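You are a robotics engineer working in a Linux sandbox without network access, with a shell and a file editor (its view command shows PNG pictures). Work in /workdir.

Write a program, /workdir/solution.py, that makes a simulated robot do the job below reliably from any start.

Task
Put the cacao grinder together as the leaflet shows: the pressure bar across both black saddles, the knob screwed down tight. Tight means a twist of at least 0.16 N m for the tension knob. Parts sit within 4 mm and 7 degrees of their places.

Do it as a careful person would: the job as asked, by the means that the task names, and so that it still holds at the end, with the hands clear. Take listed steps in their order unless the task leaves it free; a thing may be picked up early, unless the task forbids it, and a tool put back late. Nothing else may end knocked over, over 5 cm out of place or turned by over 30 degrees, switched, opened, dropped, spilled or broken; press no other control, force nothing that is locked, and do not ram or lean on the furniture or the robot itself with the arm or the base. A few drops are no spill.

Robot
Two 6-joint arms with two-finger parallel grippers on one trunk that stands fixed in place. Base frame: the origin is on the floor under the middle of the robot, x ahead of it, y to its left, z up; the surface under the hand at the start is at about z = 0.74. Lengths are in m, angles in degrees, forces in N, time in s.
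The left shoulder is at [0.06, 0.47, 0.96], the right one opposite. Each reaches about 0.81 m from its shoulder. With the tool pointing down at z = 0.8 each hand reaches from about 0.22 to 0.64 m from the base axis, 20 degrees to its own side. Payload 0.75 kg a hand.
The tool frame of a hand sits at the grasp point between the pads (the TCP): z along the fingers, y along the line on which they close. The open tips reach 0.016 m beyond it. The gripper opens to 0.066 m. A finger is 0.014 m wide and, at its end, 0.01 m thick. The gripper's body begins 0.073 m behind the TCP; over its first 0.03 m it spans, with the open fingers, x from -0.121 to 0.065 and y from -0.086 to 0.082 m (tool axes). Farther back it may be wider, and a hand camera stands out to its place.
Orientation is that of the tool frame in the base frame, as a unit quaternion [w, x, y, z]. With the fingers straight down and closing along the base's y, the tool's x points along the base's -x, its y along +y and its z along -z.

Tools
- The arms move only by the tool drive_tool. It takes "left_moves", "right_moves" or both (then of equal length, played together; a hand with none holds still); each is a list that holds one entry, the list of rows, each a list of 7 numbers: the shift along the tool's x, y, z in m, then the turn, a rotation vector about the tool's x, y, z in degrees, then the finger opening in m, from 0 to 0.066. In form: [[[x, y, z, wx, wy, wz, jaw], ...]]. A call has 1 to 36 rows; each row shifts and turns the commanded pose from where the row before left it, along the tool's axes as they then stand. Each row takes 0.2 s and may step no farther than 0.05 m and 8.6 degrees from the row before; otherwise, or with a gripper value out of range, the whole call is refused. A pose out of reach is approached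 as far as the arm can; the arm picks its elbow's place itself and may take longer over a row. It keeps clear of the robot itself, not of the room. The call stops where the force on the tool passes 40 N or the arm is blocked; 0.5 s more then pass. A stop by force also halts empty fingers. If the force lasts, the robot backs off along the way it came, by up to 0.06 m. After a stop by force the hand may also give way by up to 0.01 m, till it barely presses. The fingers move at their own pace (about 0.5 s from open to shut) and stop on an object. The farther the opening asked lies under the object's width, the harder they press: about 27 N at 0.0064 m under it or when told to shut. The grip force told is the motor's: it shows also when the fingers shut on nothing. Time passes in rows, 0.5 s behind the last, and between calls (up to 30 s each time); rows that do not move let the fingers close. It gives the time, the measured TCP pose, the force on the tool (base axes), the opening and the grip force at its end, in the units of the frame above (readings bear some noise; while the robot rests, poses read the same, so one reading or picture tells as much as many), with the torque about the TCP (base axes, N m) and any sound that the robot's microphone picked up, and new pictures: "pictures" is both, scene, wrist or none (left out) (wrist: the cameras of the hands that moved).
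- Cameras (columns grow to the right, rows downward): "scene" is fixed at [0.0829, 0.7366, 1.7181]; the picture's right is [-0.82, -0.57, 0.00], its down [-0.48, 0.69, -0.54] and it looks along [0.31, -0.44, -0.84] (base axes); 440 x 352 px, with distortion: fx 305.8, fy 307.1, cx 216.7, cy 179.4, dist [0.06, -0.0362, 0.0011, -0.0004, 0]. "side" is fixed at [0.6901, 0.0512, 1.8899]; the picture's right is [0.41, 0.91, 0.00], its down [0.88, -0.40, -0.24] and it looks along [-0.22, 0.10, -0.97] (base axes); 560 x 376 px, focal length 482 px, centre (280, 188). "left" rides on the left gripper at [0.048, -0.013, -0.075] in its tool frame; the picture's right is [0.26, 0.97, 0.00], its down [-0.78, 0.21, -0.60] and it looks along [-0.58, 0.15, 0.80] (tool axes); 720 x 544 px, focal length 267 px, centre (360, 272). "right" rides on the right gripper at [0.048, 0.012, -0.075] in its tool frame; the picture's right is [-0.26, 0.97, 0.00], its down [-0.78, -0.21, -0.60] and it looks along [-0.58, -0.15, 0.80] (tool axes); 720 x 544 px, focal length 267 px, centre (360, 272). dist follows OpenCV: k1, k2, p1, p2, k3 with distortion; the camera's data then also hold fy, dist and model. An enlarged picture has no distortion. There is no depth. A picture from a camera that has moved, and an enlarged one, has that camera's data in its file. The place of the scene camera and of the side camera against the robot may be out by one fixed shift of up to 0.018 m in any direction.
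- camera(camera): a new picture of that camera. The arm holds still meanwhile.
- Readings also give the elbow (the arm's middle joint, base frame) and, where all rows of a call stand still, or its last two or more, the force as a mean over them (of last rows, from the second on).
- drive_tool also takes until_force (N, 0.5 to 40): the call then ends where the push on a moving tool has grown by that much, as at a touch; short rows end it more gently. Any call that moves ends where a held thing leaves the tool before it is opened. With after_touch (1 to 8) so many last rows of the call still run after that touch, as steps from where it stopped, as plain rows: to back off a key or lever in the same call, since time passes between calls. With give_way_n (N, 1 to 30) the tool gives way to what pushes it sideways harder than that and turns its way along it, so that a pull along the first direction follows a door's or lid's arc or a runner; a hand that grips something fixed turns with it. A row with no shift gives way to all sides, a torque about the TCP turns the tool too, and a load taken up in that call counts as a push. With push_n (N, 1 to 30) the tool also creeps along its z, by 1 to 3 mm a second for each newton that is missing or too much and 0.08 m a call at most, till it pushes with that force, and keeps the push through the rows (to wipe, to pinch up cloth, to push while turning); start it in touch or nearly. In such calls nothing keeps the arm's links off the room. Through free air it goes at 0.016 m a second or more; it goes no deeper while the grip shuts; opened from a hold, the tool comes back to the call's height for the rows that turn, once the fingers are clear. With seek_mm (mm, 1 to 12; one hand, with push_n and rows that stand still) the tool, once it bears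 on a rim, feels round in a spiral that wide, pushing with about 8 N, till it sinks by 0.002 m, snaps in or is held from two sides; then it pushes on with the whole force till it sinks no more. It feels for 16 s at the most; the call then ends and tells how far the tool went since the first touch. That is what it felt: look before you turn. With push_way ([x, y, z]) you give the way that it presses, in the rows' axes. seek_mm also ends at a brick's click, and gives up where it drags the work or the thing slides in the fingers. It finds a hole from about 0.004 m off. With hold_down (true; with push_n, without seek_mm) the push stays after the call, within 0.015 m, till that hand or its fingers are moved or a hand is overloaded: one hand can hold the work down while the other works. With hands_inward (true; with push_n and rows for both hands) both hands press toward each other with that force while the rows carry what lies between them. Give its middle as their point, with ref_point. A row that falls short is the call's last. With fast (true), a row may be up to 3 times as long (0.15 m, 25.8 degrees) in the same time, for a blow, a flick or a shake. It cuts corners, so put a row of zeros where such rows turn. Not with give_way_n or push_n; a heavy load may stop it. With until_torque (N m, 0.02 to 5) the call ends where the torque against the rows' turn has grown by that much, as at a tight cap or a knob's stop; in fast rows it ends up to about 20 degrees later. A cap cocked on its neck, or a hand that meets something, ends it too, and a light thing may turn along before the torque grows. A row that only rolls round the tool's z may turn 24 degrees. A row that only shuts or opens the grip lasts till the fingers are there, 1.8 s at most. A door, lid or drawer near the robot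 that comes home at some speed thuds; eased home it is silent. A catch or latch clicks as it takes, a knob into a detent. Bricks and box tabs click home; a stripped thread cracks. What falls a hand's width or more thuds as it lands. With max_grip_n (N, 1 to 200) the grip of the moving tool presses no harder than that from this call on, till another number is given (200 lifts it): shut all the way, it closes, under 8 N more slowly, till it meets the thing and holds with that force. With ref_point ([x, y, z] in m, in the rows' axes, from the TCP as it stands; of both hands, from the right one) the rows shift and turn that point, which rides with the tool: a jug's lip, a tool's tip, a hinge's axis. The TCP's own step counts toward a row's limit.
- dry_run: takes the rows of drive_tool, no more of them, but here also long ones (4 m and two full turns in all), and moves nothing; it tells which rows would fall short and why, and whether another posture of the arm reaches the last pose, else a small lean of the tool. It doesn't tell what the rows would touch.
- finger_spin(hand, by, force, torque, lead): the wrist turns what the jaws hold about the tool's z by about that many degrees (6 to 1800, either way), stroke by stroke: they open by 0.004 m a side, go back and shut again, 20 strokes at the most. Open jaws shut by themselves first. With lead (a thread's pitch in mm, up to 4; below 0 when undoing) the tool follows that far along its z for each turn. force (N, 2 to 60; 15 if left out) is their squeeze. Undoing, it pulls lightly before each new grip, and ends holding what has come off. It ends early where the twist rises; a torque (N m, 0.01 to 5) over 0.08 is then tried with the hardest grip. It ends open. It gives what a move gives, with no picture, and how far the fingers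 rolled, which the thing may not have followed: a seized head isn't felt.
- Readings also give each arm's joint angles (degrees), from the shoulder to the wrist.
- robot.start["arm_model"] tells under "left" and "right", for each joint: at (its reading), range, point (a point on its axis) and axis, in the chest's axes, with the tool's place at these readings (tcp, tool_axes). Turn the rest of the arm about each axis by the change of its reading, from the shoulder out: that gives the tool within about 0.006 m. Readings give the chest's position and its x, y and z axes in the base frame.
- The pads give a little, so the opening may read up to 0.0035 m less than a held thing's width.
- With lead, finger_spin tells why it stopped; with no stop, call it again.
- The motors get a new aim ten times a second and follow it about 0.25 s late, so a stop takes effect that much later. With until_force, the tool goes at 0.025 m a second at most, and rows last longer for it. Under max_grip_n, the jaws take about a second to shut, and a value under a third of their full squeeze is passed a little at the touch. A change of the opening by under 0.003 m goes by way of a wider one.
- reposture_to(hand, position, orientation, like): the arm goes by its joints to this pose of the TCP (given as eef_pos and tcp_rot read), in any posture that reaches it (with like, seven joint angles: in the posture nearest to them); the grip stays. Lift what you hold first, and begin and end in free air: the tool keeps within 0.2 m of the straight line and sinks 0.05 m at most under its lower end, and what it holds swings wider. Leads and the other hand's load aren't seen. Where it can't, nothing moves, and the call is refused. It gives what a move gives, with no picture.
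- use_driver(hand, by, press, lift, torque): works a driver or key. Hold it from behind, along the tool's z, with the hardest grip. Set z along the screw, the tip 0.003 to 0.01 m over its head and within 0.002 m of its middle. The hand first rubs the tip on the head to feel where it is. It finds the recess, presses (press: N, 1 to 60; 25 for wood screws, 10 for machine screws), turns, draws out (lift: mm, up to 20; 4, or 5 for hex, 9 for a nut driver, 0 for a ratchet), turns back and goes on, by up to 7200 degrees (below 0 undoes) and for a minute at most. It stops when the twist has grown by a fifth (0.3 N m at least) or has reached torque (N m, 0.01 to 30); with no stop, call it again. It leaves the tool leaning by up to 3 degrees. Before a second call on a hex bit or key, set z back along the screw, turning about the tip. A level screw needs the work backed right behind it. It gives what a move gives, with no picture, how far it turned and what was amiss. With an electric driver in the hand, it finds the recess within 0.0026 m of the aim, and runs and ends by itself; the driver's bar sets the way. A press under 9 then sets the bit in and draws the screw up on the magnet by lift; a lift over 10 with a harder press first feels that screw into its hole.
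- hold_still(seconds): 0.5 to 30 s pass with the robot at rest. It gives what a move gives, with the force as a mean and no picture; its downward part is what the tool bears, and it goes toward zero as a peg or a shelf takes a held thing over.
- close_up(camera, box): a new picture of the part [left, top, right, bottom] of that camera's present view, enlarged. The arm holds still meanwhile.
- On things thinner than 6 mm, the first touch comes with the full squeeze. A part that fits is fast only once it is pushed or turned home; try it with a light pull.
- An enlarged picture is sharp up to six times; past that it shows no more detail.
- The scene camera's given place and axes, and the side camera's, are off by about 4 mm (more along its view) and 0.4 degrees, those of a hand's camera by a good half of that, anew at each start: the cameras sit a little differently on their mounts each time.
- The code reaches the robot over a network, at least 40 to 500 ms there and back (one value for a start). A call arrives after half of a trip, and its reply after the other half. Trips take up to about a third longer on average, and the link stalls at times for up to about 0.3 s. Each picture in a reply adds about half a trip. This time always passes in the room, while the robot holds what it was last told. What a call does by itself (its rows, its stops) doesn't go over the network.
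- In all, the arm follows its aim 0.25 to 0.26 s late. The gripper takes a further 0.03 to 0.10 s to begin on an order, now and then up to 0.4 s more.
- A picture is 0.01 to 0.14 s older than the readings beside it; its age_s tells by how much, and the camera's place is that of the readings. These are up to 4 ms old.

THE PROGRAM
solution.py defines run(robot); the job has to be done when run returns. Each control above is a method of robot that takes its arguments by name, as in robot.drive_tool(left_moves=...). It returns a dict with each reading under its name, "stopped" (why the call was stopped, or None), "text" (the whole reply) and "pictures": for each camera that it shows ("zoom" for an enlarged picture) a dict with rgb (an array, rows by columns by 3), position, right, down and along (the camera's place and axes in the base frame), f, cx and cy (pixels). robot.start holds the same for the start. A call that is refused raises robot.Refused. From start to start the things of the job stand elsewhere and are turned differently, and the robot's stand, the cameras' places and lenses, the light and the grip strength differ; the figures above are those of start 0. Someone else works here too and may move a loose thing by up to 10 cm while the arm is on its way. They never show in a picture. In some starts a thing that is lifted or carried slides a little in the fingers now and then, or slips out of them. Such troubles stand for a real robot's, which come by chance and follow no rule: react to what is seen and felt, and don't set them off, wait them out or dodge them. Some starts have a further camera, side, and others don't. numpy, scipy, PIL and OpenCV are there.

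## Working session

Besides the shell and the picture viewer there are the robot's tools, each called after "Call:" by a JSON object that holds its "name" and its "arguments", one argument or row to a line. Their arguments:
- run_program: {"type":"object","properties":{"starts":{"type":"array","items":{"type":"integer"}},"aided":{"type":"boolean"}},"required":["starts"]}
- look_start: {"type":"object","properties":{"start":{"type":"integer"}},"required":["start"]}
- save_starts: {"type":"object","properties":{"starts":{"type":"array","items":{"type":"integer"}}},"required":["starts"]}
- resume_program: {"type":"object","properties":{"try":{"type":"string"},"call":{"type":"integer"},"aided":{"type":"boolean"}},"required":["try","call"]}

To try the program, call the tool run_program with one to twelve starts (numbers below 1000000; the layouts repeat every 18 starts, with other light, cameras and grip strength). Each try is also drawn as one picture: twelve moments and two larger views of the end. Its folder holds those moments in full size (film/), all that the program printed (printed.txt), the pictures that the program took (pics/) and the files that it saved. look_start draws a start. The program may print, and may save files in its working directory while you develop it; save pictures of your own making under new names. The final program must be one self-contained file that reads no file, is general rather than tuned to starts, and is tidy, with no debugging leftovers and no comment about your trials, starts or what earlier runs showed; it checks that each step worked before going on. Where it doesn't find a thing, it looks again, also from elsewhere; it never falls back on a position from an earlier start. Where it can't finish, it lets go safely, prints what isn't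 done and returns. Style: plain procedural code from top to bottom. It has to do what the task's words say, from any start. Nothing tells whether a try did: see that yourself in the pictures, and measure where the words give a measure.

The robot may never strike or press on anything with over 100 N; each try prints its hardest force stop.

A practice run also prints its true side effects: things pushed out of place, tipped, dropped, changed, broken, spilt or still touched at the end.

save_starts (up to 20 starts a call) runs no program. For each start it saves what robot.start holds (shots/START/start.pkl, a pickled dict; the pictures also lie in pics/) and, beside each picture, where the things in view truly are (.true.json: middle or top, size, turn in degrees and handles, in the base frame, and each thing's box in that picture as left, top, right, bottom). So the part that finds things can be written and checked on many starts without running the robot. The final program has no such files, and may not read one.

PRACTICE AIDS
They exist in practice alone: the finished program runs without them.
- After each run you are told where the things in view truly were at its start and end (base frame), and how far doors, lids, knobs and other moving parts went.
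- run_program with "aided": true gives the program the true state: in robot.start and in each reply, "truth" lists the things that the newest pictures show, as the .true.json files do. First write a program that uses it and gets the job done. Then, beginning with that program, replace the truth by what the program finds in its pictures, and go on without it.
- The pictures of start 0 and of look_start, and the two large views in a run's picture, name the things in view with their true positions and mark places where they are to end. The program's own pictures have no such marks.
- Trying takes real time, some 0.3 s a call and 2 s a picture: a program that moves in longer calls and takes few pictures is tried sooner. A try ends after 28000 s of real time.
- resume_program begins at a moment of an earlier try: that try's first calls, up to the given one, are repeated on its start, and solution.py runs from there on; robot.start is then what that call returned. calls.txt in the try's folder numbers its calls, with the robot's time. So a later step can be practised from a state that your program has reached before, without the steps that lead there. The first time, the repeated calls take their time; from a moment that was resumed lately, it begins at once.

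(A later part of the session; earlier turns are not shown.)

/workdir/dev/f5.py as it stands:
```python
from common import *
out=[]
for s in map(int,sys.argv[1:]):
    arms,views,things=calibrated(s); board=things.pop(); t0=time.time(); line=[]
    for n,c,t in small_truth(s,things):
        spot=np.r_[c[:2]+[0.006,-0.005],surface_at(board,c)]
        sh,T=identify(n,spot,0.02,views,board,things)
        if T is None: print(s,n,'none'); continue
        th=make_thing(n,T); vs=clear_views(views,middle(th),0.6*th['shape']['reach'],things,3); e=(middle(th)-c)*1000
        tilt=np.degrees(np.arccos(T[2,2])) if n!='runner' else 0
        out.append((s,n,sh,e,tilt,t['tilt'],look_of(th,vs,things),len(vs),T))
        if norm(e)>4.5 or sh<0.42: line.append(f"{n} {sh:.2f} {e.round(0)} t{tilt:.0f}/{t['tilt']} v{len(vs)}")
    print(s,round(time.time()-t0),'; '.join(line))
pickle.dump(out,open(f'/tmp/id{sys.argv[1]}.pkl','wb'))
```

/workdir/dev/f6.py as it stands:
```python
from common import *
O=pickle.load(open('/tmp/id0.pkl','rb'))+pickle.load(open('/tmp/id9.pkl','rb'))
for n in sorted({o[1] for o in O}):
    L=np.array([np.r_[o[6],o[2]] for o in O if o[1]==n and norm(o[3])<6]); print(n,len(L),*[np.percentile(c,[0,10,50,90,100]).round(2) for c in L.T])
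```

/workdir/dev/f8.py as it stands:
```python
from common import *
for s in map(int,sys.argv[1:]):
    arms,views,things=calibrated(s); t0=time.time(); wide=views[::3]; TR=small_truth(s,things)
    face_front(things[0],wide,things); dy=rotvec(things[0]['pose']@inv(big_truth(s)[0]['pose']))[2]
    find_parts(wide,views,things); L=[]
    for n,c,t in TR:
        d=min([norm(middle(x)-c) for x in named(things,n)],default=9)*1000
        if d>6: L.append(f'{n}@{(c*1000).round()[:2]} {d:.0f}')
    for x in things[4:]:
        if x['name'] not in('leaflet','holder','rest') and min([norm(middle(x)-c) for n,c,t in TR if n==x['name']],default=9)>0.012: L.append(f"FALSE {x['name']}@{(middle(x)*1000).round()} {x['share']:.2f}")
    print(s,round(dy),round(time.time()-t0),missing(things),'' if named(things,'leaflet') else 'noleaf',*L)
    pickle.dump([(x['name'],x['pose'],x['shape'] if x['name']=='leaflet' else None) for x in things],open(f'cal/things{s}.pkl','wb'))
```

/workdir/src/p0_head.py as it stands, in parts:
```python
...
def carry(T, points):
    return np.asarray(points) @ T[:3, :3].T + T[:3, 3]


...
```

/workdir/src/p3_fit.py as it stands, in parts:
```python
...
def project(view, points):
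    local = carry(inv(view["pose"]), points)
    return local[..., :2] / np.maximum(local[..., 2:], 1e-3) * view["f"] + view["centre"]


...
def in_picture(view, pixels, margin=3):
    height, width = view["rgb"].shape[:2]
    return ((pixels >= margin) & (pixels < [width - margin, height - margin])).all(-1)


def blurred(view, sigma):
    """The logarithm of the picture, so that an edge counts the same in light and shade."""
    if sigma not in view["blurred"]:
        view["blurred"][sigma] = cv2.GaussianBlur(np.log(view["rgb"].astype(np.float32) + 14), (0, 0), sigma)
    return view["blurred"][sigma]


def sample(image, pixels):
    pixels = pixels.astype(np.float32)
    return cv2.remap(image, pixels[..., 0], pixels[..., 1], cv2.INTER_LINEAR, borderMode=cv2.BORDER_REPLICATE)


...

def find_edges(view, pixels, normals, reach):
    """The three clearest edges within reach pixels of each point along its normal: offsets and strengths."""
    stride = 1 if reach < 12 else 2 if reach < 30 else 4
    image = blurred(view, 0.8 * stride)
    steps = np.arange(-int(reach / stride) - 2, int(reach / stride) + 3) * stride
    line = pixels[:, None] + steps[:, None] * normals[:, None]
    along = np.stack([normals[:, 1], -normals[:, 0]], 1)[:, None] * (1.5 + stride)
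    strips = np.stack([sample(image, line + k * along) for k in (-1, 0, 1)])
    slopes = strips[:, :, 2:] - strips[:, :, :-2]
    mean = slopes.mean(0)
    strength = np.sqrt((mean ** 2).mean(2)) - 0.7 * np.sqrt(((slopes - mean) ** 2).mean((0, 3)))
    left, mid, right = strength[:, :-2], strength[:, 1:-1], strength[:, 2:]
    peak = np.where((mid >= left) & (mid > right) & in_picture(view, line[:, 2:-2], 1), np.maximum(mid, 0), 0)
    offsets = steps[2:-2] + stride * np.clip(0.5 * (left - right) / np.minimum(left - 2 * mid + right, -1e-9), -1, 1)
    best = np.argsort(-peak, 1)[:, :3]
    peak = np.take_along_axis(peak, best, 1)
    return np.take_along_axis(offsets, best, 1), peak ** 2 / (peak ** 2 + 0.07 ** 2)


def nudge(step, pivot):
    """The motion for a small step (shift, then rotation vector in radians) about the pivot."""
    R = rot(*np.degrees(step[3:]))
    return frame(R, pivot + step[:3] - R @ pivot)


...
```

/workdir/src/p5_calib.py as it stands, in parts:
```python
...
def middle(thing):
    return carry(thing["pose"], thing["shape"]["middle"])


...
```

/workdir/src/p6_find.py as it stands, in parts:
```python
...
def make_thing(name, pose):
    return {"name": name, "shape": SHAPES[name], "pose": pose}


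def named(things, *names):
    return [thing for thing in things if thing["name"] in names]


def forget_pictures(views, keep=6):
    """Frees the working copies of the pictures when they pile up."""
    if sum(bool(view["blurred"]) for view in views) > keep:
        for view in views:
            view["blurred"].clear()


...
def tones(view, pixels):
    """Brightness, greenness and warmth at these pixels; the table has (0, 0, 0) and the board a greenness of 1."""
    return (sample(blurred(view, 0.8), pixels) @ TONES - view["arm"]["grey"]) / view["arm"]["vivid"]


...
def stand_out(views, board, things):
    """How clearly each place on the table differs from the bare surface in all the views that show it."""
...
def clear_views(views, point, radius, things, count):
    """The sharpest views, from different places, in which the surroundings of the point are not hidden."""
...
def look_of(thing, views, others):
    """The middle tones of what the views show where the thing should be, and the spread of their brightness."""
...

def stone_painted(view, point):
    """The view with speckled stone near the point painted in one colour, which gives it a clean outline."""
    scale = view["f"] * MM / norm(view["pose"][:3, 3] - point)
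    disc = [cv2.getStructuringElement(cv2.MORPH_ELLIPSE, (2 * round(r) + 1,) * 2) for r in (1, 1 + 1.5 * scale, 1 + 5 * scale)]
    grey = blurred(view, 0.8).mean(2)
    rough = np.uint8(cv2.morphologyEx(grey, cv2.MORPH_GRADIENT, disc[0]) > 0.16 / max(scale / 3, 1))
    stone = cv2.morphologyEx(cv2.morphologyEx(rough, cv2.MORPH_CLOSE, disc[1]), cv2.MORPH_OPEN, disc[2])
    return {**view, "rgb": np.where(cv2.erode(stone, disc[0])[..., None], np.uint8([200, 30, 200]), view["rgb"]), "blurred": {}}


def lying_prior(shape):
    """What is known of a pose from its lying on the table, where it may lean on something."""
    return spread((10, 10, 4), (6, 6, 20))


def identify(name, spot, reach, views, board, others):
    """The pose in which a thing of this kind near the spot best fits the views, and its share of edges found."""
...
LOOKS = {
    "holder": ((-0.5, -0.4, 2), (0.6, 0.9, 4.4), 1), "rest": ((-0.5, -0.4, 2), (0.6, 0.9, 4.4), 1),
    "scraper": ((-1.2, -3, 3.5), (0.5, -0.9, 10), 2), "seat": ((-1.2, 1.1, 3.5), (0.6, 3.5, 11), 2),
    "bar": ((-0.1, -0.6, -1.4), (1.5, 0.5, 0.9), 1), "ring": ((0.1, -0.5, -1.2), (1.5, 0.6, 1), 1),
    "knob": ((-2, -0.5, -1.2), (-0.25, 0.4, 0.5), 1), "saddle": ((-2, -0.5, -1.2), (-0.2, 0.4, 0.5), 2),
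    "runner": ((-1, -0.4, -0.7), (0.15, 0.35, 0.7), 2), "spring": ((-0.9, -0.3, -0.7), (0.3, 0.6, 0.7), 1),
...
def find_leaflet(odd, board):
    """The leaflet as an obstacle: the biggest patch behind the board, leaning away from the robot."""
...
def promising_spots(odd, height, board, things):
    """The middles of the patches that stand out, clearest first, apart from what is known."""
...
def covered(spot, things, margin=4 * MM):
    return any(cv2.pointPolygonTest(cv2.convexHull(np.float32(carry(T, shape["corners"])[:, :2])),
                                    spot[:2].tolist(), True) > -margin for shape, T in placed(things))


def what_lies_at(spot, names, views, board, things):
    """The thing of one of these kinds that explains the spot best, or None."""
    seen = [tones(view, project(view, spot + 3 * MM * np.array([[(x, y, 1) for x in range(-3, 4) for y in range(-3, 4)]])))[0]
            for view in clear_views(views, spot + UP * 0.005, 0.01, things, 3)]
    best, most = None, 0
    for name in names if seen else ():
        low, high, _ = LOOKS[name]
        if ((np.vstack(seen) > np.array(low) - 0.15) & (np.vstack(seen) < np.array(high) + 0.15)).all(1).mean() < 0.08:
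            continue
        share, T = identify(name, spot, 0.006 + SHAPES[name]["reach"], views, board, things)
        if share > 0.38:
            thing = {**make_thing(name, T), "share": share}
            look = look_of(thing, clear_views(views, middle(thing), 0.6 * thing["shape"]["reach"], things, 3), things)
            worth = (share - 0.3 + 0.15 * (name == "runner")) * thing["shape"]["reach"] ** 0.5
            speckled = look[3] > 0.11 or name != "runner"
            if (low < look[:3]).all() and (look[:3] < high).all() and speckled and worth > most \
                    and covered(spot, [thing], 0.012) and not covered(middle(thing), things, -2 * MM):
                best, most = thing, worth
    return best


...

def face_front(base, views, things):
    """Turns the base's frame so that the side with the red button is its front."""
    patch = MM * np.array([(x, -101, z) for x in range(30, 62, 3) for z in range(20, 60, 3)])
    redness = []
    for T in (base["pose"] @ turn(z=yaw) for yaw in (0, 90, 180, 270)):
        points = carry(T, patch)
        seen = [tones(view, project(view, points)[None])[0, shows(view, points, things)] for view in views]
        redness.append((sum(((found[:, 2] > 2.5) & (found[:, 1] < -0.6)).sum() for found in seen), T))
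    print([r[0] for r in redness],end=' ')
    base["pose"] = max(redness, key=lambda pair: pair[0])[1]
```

View /tmp/m.png

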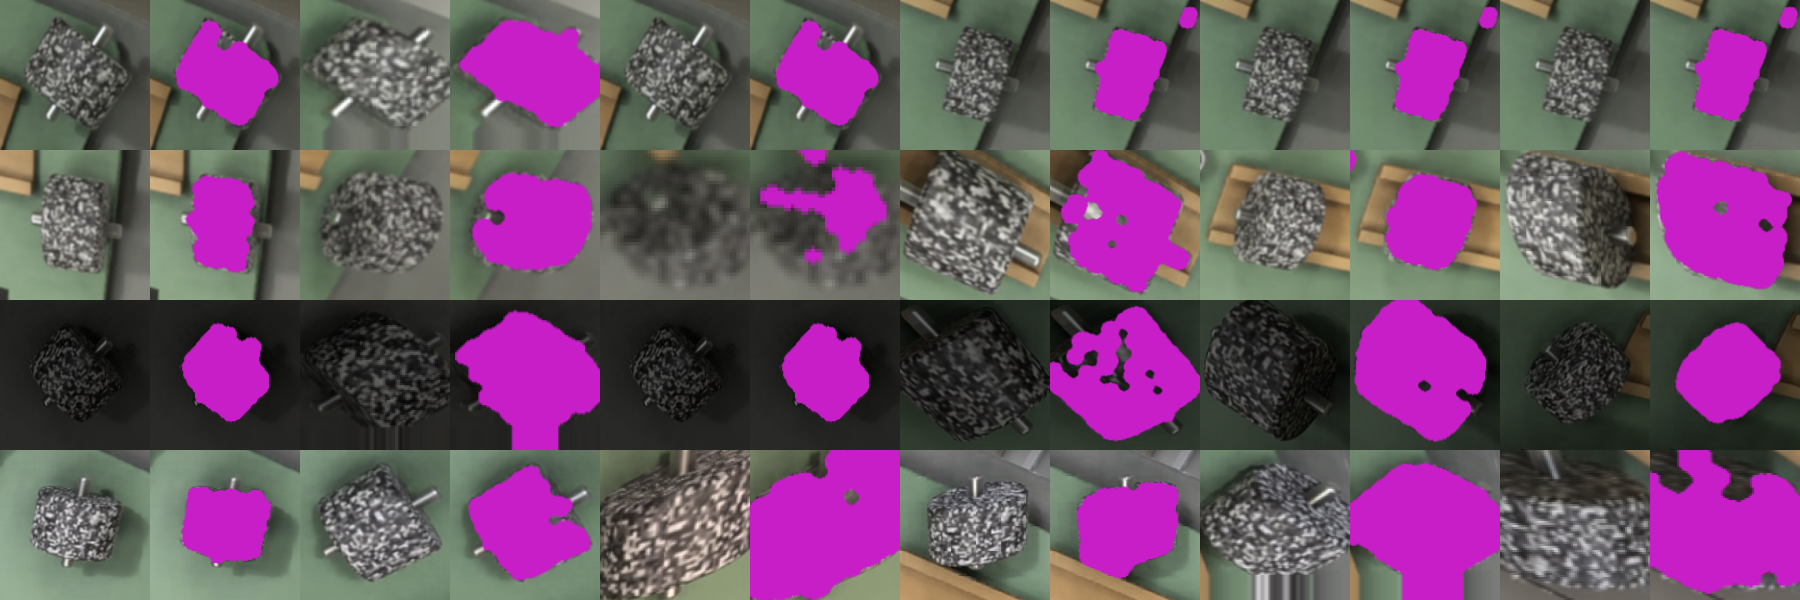

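```bash
cd /workdir; python3 - <<'EOF'
s=open('src/p6_find.py').read()
a=s.index('def stone_painted'); b=s.index('def lying_prior')
s=s[:a]+s[b:]
a=s.index('def what_lies_at'); b=s.index('def face_front')
s=s[:a]+'''def coloured_like(name, spot, views, things):
    """Whether some of what shows around the spot has this kind's colour."""
    patch = spot + 3 * MM * np.array([[(x, y, 1) for x in range(-3, 4) for y in range(-3, 4)]])
    seen = [tones(view, project(view, patch))[0] for view in clear_views(views, spot + UP * 0.005, 0.01, things, 3)]
    low, high = np.array(LOOKS[name][0]) - 0.15, np.array(LOOKS[name][1]) + 0.15
    return bool(seen) and ((np.vstack(seen) > low) & (np.vstack(seen) < high)).all(1).mean() > 0.08


def try_kind(name, spot, views, board, things):
    """The thing of this kind that lies at the spot, if one fits there in shape and colour; else None."""
    share, T = identify(name, spot, 0.006 + SHAPES[name]["reach"], views, board, things)
    if share < (0.25 if name == "runner" else 0.38):
        return None
    thing = {**make_thing(name, T), "share": share}
    look = look_of(thing, clear_views(views, middle(thing), 0.6 * thing["shape"]["reach"], things, 3), things)
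    if name == "runner" and look[3] < 0.12 or not (LOOKS[name][0] < look[:3]).all() or not (look[:3] < LOOKS[name][1]).all():
        return None
    return thing if covered(spot, [thing], 0.012) else None


def missing(things):
    return [name for name, (_, _, count) in LOOKS.items() if len(named(things, name)) < count]


def find_parts(wide, views, things):
    """Adds the missing things that the views show to the list. Where two kinds fit one place, the better fit wins."""
    board = named(things, "board")[0]
    for kinds in (("holder", "rest", "scraper", "seat", "bar", "ring", "knob", "saddle", "runner"), LOOKS):
        others = [thing for thing in things if thing is not board]
        odd, height = stand_out(wide, board, others)
        if not named(things, "leaflet"):
            things += find_leaflet(odd, board)
            others = [thing for thing in things if thing is not board]
        found = []
        for spot in promising_spots(odd, height, board, others)[:40]:
            for name in missing(things):
                if name in kinds and not covered(spot, [thing for thing in named(found, name) if thing["share"] > 0.6]) \\
                        and coloured_like(name, spot, views, others):
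                    found += filter(None, [try_kind(name, spot, views, board, others)])
            forget_pictures(views)
        for thing in sorted(found, key=lambda thing: -thing["share"] - 0.25 * (thing["name"] == "runner")):
            if thing["name"] in missing(things) and not any(overlap(thing, other) for other in things if other is not board):
                things.append(thing)


def overlap(thing, other):
    """Whether the two take up the same room, by a good part of the smaller one."""
    small, big = sorted((thing, other), key=lambda one: one["shape"]["reach"])
    points = carry(inv(big["pose"]) @ small["pose"], (small["shape"]["corners"] + small["shape"]["middle"]) / 2)
    planes = ConvexHull(big["shape"]["corners"]).equations
    return ((points @ planes[:, :3].T + planes[:, 3]).max(1) < 0).mean() > 0.3


'''+s[b:]
s=s.replace("    print([r[0] for r in redness],end=' ')\n","")
open('src/p6_find.py','w').write(s)
s=open('src/p3_fit.py').read()
a=s.index('def find_edges'); b=s.index('def nudge')
s=s[:a]+'''def find_edges(view, pixels, normals, reach):
    """The three clearest edges within reach pixels of each point along its normal: offsets and strengths.

    An edge counts only if one of its sides is smooth, which rules out the speckles of stone."""
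    stride = 1 if reach < 12 else 2 if reach < 30 else 4
    image = blurred(view, 0.8 * stride)
    steps = np.arange(-int(reach / stride) - 9, int(reach / stride) + 10) * stride
    line = pixels[:, None] + steps[:, None] * normals[:, None]
    along = np.stack([normals[:, 1], -normals[:, 0]], 1)[:, None] * (1.5 + stride)
    strips = np.stack([sample(image, line + k * along) for k in (-1, 0, 1)])
    slopes = strips[:, :, 2:] - strips[:, :, :-2]
    mean = slopes.mean(0)
    strength = np.sqrt((mean ** 2).mean(2)) - 0.7 * np.sqrt(((slopes - mean) ** 2).mean((0, 3)))
    unrest = cv2.blur(np.sqrt((slopes ** 2).mean((0, 3))), (5, 1))
    left, mid, right = strength[:, 7:-9], strength[:, 8:-8], strength[:, 9:-7]
    peak = np.maximum(mid - 0.9 * np.minimum(unrest[:, 2:-14], unrest[:, 14:-2]), 0)
    peak *= (mid >= left) & (mid > right) & in_picture(view, line[:, 9:-9], 1)
    offsets = steps[9:-9] + stride * np.clip(0.5 * (left - right) / np.minimum(left - 2 * mid + right, -1e-9), -1, 1)
    best = np.argsort(-peak, 1)[:, :3]
    peak = np.take_along_axis(peak, best, 1)
    return np.take_along_axis(offsets, best, 1), peak ** 2 / (peak ** 2 + 0.055 ** 2)


'''+s[b:]
open('src/p3_fit.py','w').write(s)
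EOF
cd dev; (python3 f5.py 0 1 2 3 4 5 6 7 8 > /tmp/a0.txt; python3 f8.py 0 1 2 3 4 5 6 7 8 > /tmp/a.txt) & (python3 f5.py 9 10 11 12 13 14 15 16 17 > /tmp/b0.txt; python3 f8.py 9 10 11 12 13 14 15 16 17 > /tmp/b.txt); wait; python3 f6.py | sed 's/  */ /g; s/\[.*\] \[/[/'; cat /tmp/a.txt /tmp/b.txt | sed 's/np.float..//g; s/np.int..//g; s/  */ /g'
```

```text
Still running in the background as job /tmp/bash_jobs.1000/72735d0991c5 (pid 3325).
```

```bash
cat /tmp/bash_jobs.1000/72735d0991c5/rc 2>/dev/null; tail -50 /tmp/bash_jobs.1000/72735d0991c5/stdout; ps aux | grep python | head; free -m; cd /workdir; wc -l src/*.py dev/*.py
```

```text
agent     3356  0.0  0.0   4320  2644 ?        S    12:30   0:00 grep python
               total        used        free      shared  buff/cache   available
Mem:            3987         925        2445          13         838        3061
Swap:              0           0           0
    62 src/p0_head.py
   138 src/p1_shape.py
    63 src/p2_parts.py
   195 src/p3_fit.py
   198 src/p4_arm.py
   113 src/p5_calib.py
   330 src/p6_find.py
    85 dev/base0.py
    10 dev/c1.py
    10 dev/c2.py
    11 dev/c3.py
    22 dev/c4.py
    16 dev/c5.py
     8 dev/c6.py
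    12 dev/c7.py
    25 dev/c8.py
    49 dev/common.py
    25 dev/d1.py
    14 dev/d2.py
    34 dev/dims.py
    11 dev/f1.py
     9 dev/f2.py
     8 dev/f3.py
    19 dev/f4.py
    14 dev/f5.py
     4 dev/f6.py
     6 dev/f7.py
    12 dev/f8.py
    10 dev/f9.py
     4 dev/load.py
    23 dev/m_cradle.py
    56 dev/m_rest.py
     9 dev/mont.py
    18 dev/o1.py
     8 dev/s1.py
     9 dev/t1.py
     4 dev/t10.py
    18 dev/t11.py
    10 dev/t12.py
    22 dev/t13.py
     7 dev/t14.py
    32 dev/t15.py
    37 dev/t16.py
    20 dev/t17.py
    14 dev/t18.py
    16 dev/t19.py
    37 dev/t2.py
     9 dev/t20.py
     5 dev/t21.py
    14 dev/t3.py
    17 dev/t4.py
     8 dev/t5.py
     6 dev/t6.py
     4 dev/t7.py
    10 dev/t8.py
    15 dev/t9.py
  1945 total
```

```bash
kill -- -$(cat /tmp/bash_jobs.1000/72735d0991c5/pid); pkill -f f8.py; cd /workdir; cat /tmp/a.txt /tmp/b.txt /tmp/a0.txt /tmp/b0.txt | head -60; cat src/p0_head.py src/p1_shape.py src/p2_parts.py
```

```text
0 6 
1 5 scraper 0.58 [ 0. -1. -6.] t90/90 v3; runner 0.39 [-1.  0. -0.] t0/4 v3; runner 0.24 [14.  5.  1.] t0/8 v3
2 5 
3 spring none
3 5 runner 0.36 [ 0.  3. -4.] t0/8 v2
4 5 spring 0.53 [19.  2. -1.] t86/0 v3; runner 0.36 [-1.  2. -1.] t0/0 v2; runner 0.46 [ 1.  2. -4.] t0/0 v1
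5 5 scraper 0.46 [ 0. -1. -5.] t98/97 v3; runner 0.38 [-0.  1. -2.] t0/112 v2
6 5 runner 0.42 [-0.  1. -1.] t0/8 v3
7 5 scraper 0.43 [ 2.  1. -7.] t92/81 v3; runner 0.37 [-0.  3.  1.] t0/105 v3
8 5 saddle 0.33 [ -1. -16.  -3.] t5/0 v3
9 6 scraper 0.48 [ 2. -1. -5.] t83/73 v3
10 5 runner 0.41 [-1.  2. -1.] t0/172 v3
11 5 runner 0.37 [ 1.  1. -1.] t0/22 v3
12 5 
13 5 runner 0.40 [ 1.  1. -2.] t0/8 v3
14 5 runner 0.38 [-1.  1. -1.] t0/0 v3
15 6 
16 5 runner 0.37 [-1. -1.  1.] t0/0 v3
17 5 runner 0.36 [ 1.  7. -6.] t0/0 v3; runner 0.38 [-2.  1. -1.] t0/2 v3
"""Puts the cacao grinder together, steering by the hand cameras and shape models of the parts."""
import functools
import itertools

import cv2
import numpy as np
from scipy.spatial import ConvexHull
from scipy.spatial.transform import Rotation

cv2.setNumThreads(1)
MM = 0.001
UP = np.array([0.0, 0.0, 1.0])
inv = np.linalg.inv
norm = np.linalg.norm


# ---------------------------------------------------------------- poses

def rot(x=0.0, y=0.0, z=0.0):
    """Rotation matrix of a rotation vector in degrees."""
    return cv2.Rodrigues(np.radians([x, y, z]))[0]


def rotvec(R):
    return Rotation.from_matrix(R[:3, :3]).as_rotvec(degrees=True)


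def frame(R=None, p=(0, 0, 0)):
    T = np.eye(4)
    if R is not None:
        T[:3, :3] = R
    T[:3, 3] = p
    return T


def shift(x=0.0, y=0.0, z=0.0):
    return frame(p=(x, y, z))


def turn(x=0.0, y=0.0, z=0.0):
    return frame(rot(x, y, z))


def carry(T, points):
    return np.asarray(points) @ T[:3, :3].T + T[:3, 3]


def unit(v):
    return v / np.maximum(norm(v, axis=-1, keepdims=True), 1e-12)


def gap(A, B):
    """Distance and angle between two poses."""
    return norm(A[:3, 3] - B[:3, 3]), norm(rotvec(A[:3, :3].T @ B[:3, :3]))


def swing(a, b):
    """The shortest rotation that takes direction a to direction b."""
    axis = np.cross(a, b)
    if norm(axis) < 1e-9 and np.dot(a, b) < 0:
        axis = np.cross(a, [0.3, 0.5, 0.8])
    return rot(*unit(axis) * np.degrees(np.arctan2(norm(np.cross(a, b)), np.dot(a, b))))


# ---------------------------------------------------------------- shape models (lengths given in mm)
# An edge sample is a row: point, tangent, the normals of its two faces, bevel radius, smooth flag, length.

def edge_samples(a, b, n1, n2, bevel=0.0, smooth=False, spacing=1.5 * MM):
    a, b = np.asarray(a, float), np.asarray(b, float)
    length = norm(b - a)
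    count = max(1, round((length - 2 * bevel) / spacing))
    along = bevel + (np.arange(count) + 0.5) / count * (length - 2 * bevel)
    rest = np.r_[unit(b - a), n1, n2, bevel, smooth, length / count]
    return np.hstack([a + np.outer(along, unit(b - a)), np.tile(rest, (count, 1))])


def hull(corners, bevel=0.0, smooth=False):
    """A convex solid through these corners; a smooth one shows only its outline."""
    corners = np.array(corners, float) * MM
    shape = ConvexHull(corners)
    planes, edges = shape.equations, []
    for i, others in enumerate(shape.neighbors):
        for j in others:
            if j > i and planes[i, :3] @ planes[j, :3] < (0.999999 if smooth else 0.99):
                a, b = corners[np.intersect1d(shape.simplices[i], shape.simplices[j])]
                edges.append(edge_samples(a, b, planes[i, :3], planes[j, :3], bevel * MM, smooth))
    planes = planes[np.unique(planes.round(7) + 0.0, axis=0, return_index=True)[1]]
    return {"planes": planes, "radius": None, "hole": None, "edges": np.vstack(edges), "corners": corners}


def block(xs, ys, zs, bevel=0.0):
    return hull(list(itertools.product(xs, ys, zs)), bevel)


def circle_edges(radius, z, facing, outward=1, bevel=0.0):
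    """The rim where a flat face that looks along facing * z meets a round wall."""
    count = int(np.clip(2 * np.pi * radius / 1.0, 36, 240))
    angle = np.arange(count) * 2 * np.pi / count
    radial = np.stack([np.cos(angle), np.sin(angle), 0 * angle], 1)
    rest = np.tile([0, 0, facing, bevel * MM, 0, 2 * np.pi * radius * MM / count], (count, 1))
    return np.hstack([(radial * radius + UP * z) * MM, np.cross(UP, radial), outward * radial, rest])


def rod(radius, z0, z1, bevel=0.0):
    """A round solid along z."""
    radial = [np.array([np.cos(a), np.sin(a), 0]) for a in np.radians(np.arange(0, 360, 6))]
    half = rot(z=3)
    edges = [circle_edges(radius, z0, -1, bevel=bevel), circle_edges(radius, z1, 1, bevel=bevel)]
    edges += [edge_samples((r * radius + UP * (z0 + bevel)) * MM, (r * radius + UP * (z1 - bevel)) * MM,
                           half @ r, half.T @ r, smooth=True) for r in radial]
    corners = np.array([r * radius + UP * z for r in radial[::3] for z in (z0, z1)]) * MM
    return {"planes": np.array([[0, 0, -1, z0 * MM], [0, 0, 1, -z1 * MM]]), "radius": radius * MM,
            "hole": None, "edges": np.vstack(edges), "corners": corners}


def star(radius, wave, lobes, z0, z1, bevel):
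    """A solid along z with a wavy outline."""
    angle = np.radians(np.arange(0, 360, 3))
    ring = (radius + wave * np.cos(lobes * angle))[:, None] * np.stack([np.cos(angle), np.sin(angle), 0 * angle], 1)
    sides = np.roll(ring, -1, 0) - ring
    outward = unit(np.cross(sides, UP))
    edges = []
    for i, point in enumerate(ring):
        edges.append(edge_samples((point + UP * (z0 + bevel)) * MM, (point + UP * (z1 - bevel)) * MM,
                                  outward[i - 1], outward[i], smooth=True))
        for z, facing in ((z0, -UP), (z1, UP)):
            edges.append([np.r_[(point + sides[i] / 2 + UP * z) * MM, unit(sides[i]), outward[i], facing,
                                bevel * MM, 0, norm(sides[i]) * MM]])
    corners = np.vstack([ring[::4] + UP * z0, ring[::4] + UP * z1]) * MM
    return {**rod(radius - wave, z0, z1), "edges": np.vstack(edges), "corners": corners}


def pierced(solid, hole, *mouths):
    """The solid with a hole along z. The hole, and its chamfered mouth, are given as the solids that fill them."""
    rims = np.vstack([filler["edges"] for filler in (hole, *mouths)])
    rims = rims[np.abs(rims[:, 5]) < 0.5]
    rims[:, [6, 7, 9, 10]] *= -1
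    walls = hole["planes"][np.abs(hole["planes"][:, 2]) < 0.5]
    return {**solid, "hole": {"planes": walls, "radius": hole["radius"]}, "edges": np.vstack([solid["edges"], rims])}


def depth_inside(solid, points):
    """How deep the points lie in the solid; negative outside."""
    depth = np.full(len(points), np.inf)
    if len(solid["planes"]):
        depth = -(points @ solid["planes"][:, :3].T + solid["planes"][:, 3]).max(1)
    if solid["radius"]:
        depth = np.minimum(depth, solid["radius"] - np.hypot(points[:, 0], points[:, 1]))
    if solid.get("hole"):
        depth = np.minimum(depth, -depth_inside(solid["hole"], points))
    return depth


def model(*solids, creases=()):
    """Joins solids, dropping the edges that lie buried or in a seam; creases are further edges to look for."""
    edges = list(creases)
    for solid in solids:
        own = solid["edges"]
        keep = np.ones(len(own), bool)
        for other in solids:
            if other is not solid:
                for n1, n2 in ((own[:, 6:9], own[:, 9:12]), (own[:, 9:12], own[:, 6:9])):
                    keep &= depth_inside(other, own[:, :3] + 0.2 * MM * n1 - 0.1 * MM * n2) < 0
        edges.append(own[keep])
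    corners = np.vstack([solid["corners"] for solid in solids])
    corners = corners[ConvexHull(corners).vertices]
    middle = (corners.min(0) + corners.max(0)) / 2
    return {"solids": solids, "edges": np.vstack(edges), "corners": corners, "middle": middle,
            "reach": norm(corners - middle, axis=1).max()}


def ray_span(solid, eye, rays):
    """Where the rays eye + t * ray enter and leave a convex solid."""
    enter, leave = np.full(len(rays), -np.inf), np.full(len(rays), np.inf)
    if len(solid["planes"]):
        slope = solid["planes"][:, :3] @ rays.T + 1e-15
        t = -(solid["planes"][:, :3] @ eye + solid["planes"][:, 3])[:, None] / slope
        enter, leave = np.where(slope < 0, t, -np.inf).max(0), np.where(slope > 0, t, np.inf).min(0)
    if solid["radius"]:
        a, b = (rays[:, :2] ** 2).sum(1) + 1e-15, rays[:, :2] @ eye[:2]
        root = b * b - a * (eye[:2] @ eye[:2] - solid["radius"] ** 2)
        half = np.sqrt(np.maximum(root, 0))
        enter = np.maximum(enter, np.where(root > 0, (-b - half) / a, np.inf))
        leave = np.minimum(leave, (-b + half) / a)
    return enter, leave


def first_hit(shape, T, eye, rays):
    """The t at which each ray eye + t * ray first meets the placed shape; infinite if it misses."""
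    eye, rays = carry(inv(T), eye), rays @ T[:3, :3]
    hit = np.full(len(rays), np.inf)
    offset = shape["middle"] - eye
    near = np.flatnonzero(offset @ offset - (unit(rays) @ offset) ** 2 < shape["reach"] ** 2)
    for solid in shape["solids"] if len(near) else ():
        enter, leave = ray_span(solid, eye, rays[near])
        if solid["hole"]:
            hole_in, hole_out = ray_span(solid["hole"], eye, rays[near])
            enter = np.where((hole_in <= enter) & (hole_out > enter), hole_out, enter)
        hit[near] = np.minimum(hit[near], np.where((enter < leave) & (leave > 0), enter, np.inf))
    return hit


# ---------------------------------------------------------------- the parts and the hand
# In the grinder's frame x runs along the runners' axles, the front looks along -y and z = 0 is its foot.

def square(half, z0, z1, bevel=0.0):
    return block((-half, half), (-half, half), (z0, z1), bevel)


def base_shape():
    angle = np.radians(np.arange(0, 360, 9))
    outline = np.stack([np.cos(angle), np.sin(angle)], 1)
    outline /= norm(outline, 3.7, axis=1, keepdims=True)
    body = hull([(*point * half, z) for half, z in ((99.9, 4.7), (98.3, 45), (96.8, 60.2), (89, 67.5))
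                 for point in outline], smooth=True)
    return model(body, rod(72, 67.5, 72), *SHAFT["solids"])


def cradle_shape():
    solids = [pierced(block((-22.75, 22.75), (-12.9, 12.9), (40.6, 59), 0.35), square(7.46, 40.6, 59))]
    for s in (1, -1):
        solids.append(pierced(block((-7.9, 7.9), (s * 12.9, s * 86), (47, 58.9), 0.35),
                              block((-2.95, 2.95), (s * 43.86, s * 81.55), (47, 58.9))))
        for xs in ((s * 23.6, s * 32.45), (s * 68.9, s * 77.6)):
            foot = ((33.94, 0), (33.94, 8.75), (16.97, 15.8))
            prong = ((4.54, 15.8), (16.97, 15.8), (11.95, 41), (6.38, 41), (4.54, 37.8))
            solids.append(hull([(x, k * y, z) for x in xs for k in (1, -1) for y, z in foot], 0.35))
            solids += [hull([(x, k * y, z) for x in xs for y, z in prong], 0.35) for k in (1, -1)]
        solids += [block((s * 32.45, s * 68.9), (k * 28.4, k * 33.94), (0, 8.4), 0.35) for k in (1, -1)]
    return model(*solids)


def finger(side, opening, grown=0.0):
    """The two solids of a finger in the tool frame, the opening in mm."""
    layers = (((-1.6, 8.4), (0, 1.8), 16.4 + grown), ((-19.9, 18.4), (5.2, 25.4), -34.6), ((-26, 30), (6, 29), -47),
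              ((-28, 30), (7, 29), -57), ((-23, 21), (8, 29), -73))
    return [hull([(x + i * grown, side * (opening / 2 + y + j * grown), z) for xs, ys, z in part
                  for i, x in zip((-1, 1), xs) for j, y in zip((-1, 1), ys)]) for part in (layers[:2], layers[1:])]


SHAFT = model(rod(8.8, 72, 122.8), square(5.9, 122.8, 164.5), square(4.4, 164.5, 166.5), rod(3.85, 166.5, 206.3),
              rod(2.95, 206.3, 208))
SHAPES = {
    "base": base_shape(),
    "drum": model(pierced(rod(95, 0, 71.6), rod(93.3, 0, 71.6)), pierced(rod(93.3, 0, 13.2), rod(9.3, 0, 13.2)),
                  pierced(rod(15.75, 13.2, 48.8), rod(9.3, 13.2, 48.8)), pierced(rod(15.15, 48.8, 50), rod(9.3, 48.8, 50))),
    "ring": model(pierced(rod(16, 0, 8), rod(9, 1, 7), rod(9.9, 0, 8))),
    "cradle": cradle_shape(),
    "runner": model(rod(26, -16.3, 16.3, 2), rod(4, -26.5, 26.5, 0.8)),
    "saddle": model(block((-26.6, 26.6), (-7.9, 7.9), (26.5, 38), 0.8),
                    *[block((s * 18.65, s * 26.65), (-4, 4), (0, 26.5), 0.6) for s in (1, -1)]),
    "scraper": model(block((-21, 21), (-6.8, 6.8), (62.1, 78), 1.2), block((-18.2, 18.2), (-2, 2), (0, 62.1), 0.5)),
    "bar": model(pierced(block((-68, 68), (-11, 11), (0, 10), 0.2), square(7.15, 0, 10))),
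    "seat": model(pierced(rod(13, 0, 8), rod(4.4, 0.8, 7.2), rod(5.2, 0, 8))),
    "spring": model(pierced(rod(9.2, 0, 20, 1), rod(6.8, 0, 20))),
    "knob": model(star(17.8, 1.75, 5, 12.5, 25, 1.7), rod(9.9, 0, 12.5)),
    "board": model(block((-420, 420), (-180, 180), (-14, 0), 1.5)),
    "holder": model(block((-25, 25), (-38.5, 38.5), (0, 40))),
    "rest": model(block((-70, 70), (-24, 24), (0, 9))),
}
HAND_BODY = [block((-30, 20), (-84, 82), (-103, -74)), block((40, 64), (-24, 24), (-92, -68)),
             block((-119, -78), (-23, 23), (-130, -95)), block((-78, -30), (-18, 18), (-125, -103)),
             block((-42, 28), (-30, 30), (-230, -103))]
```

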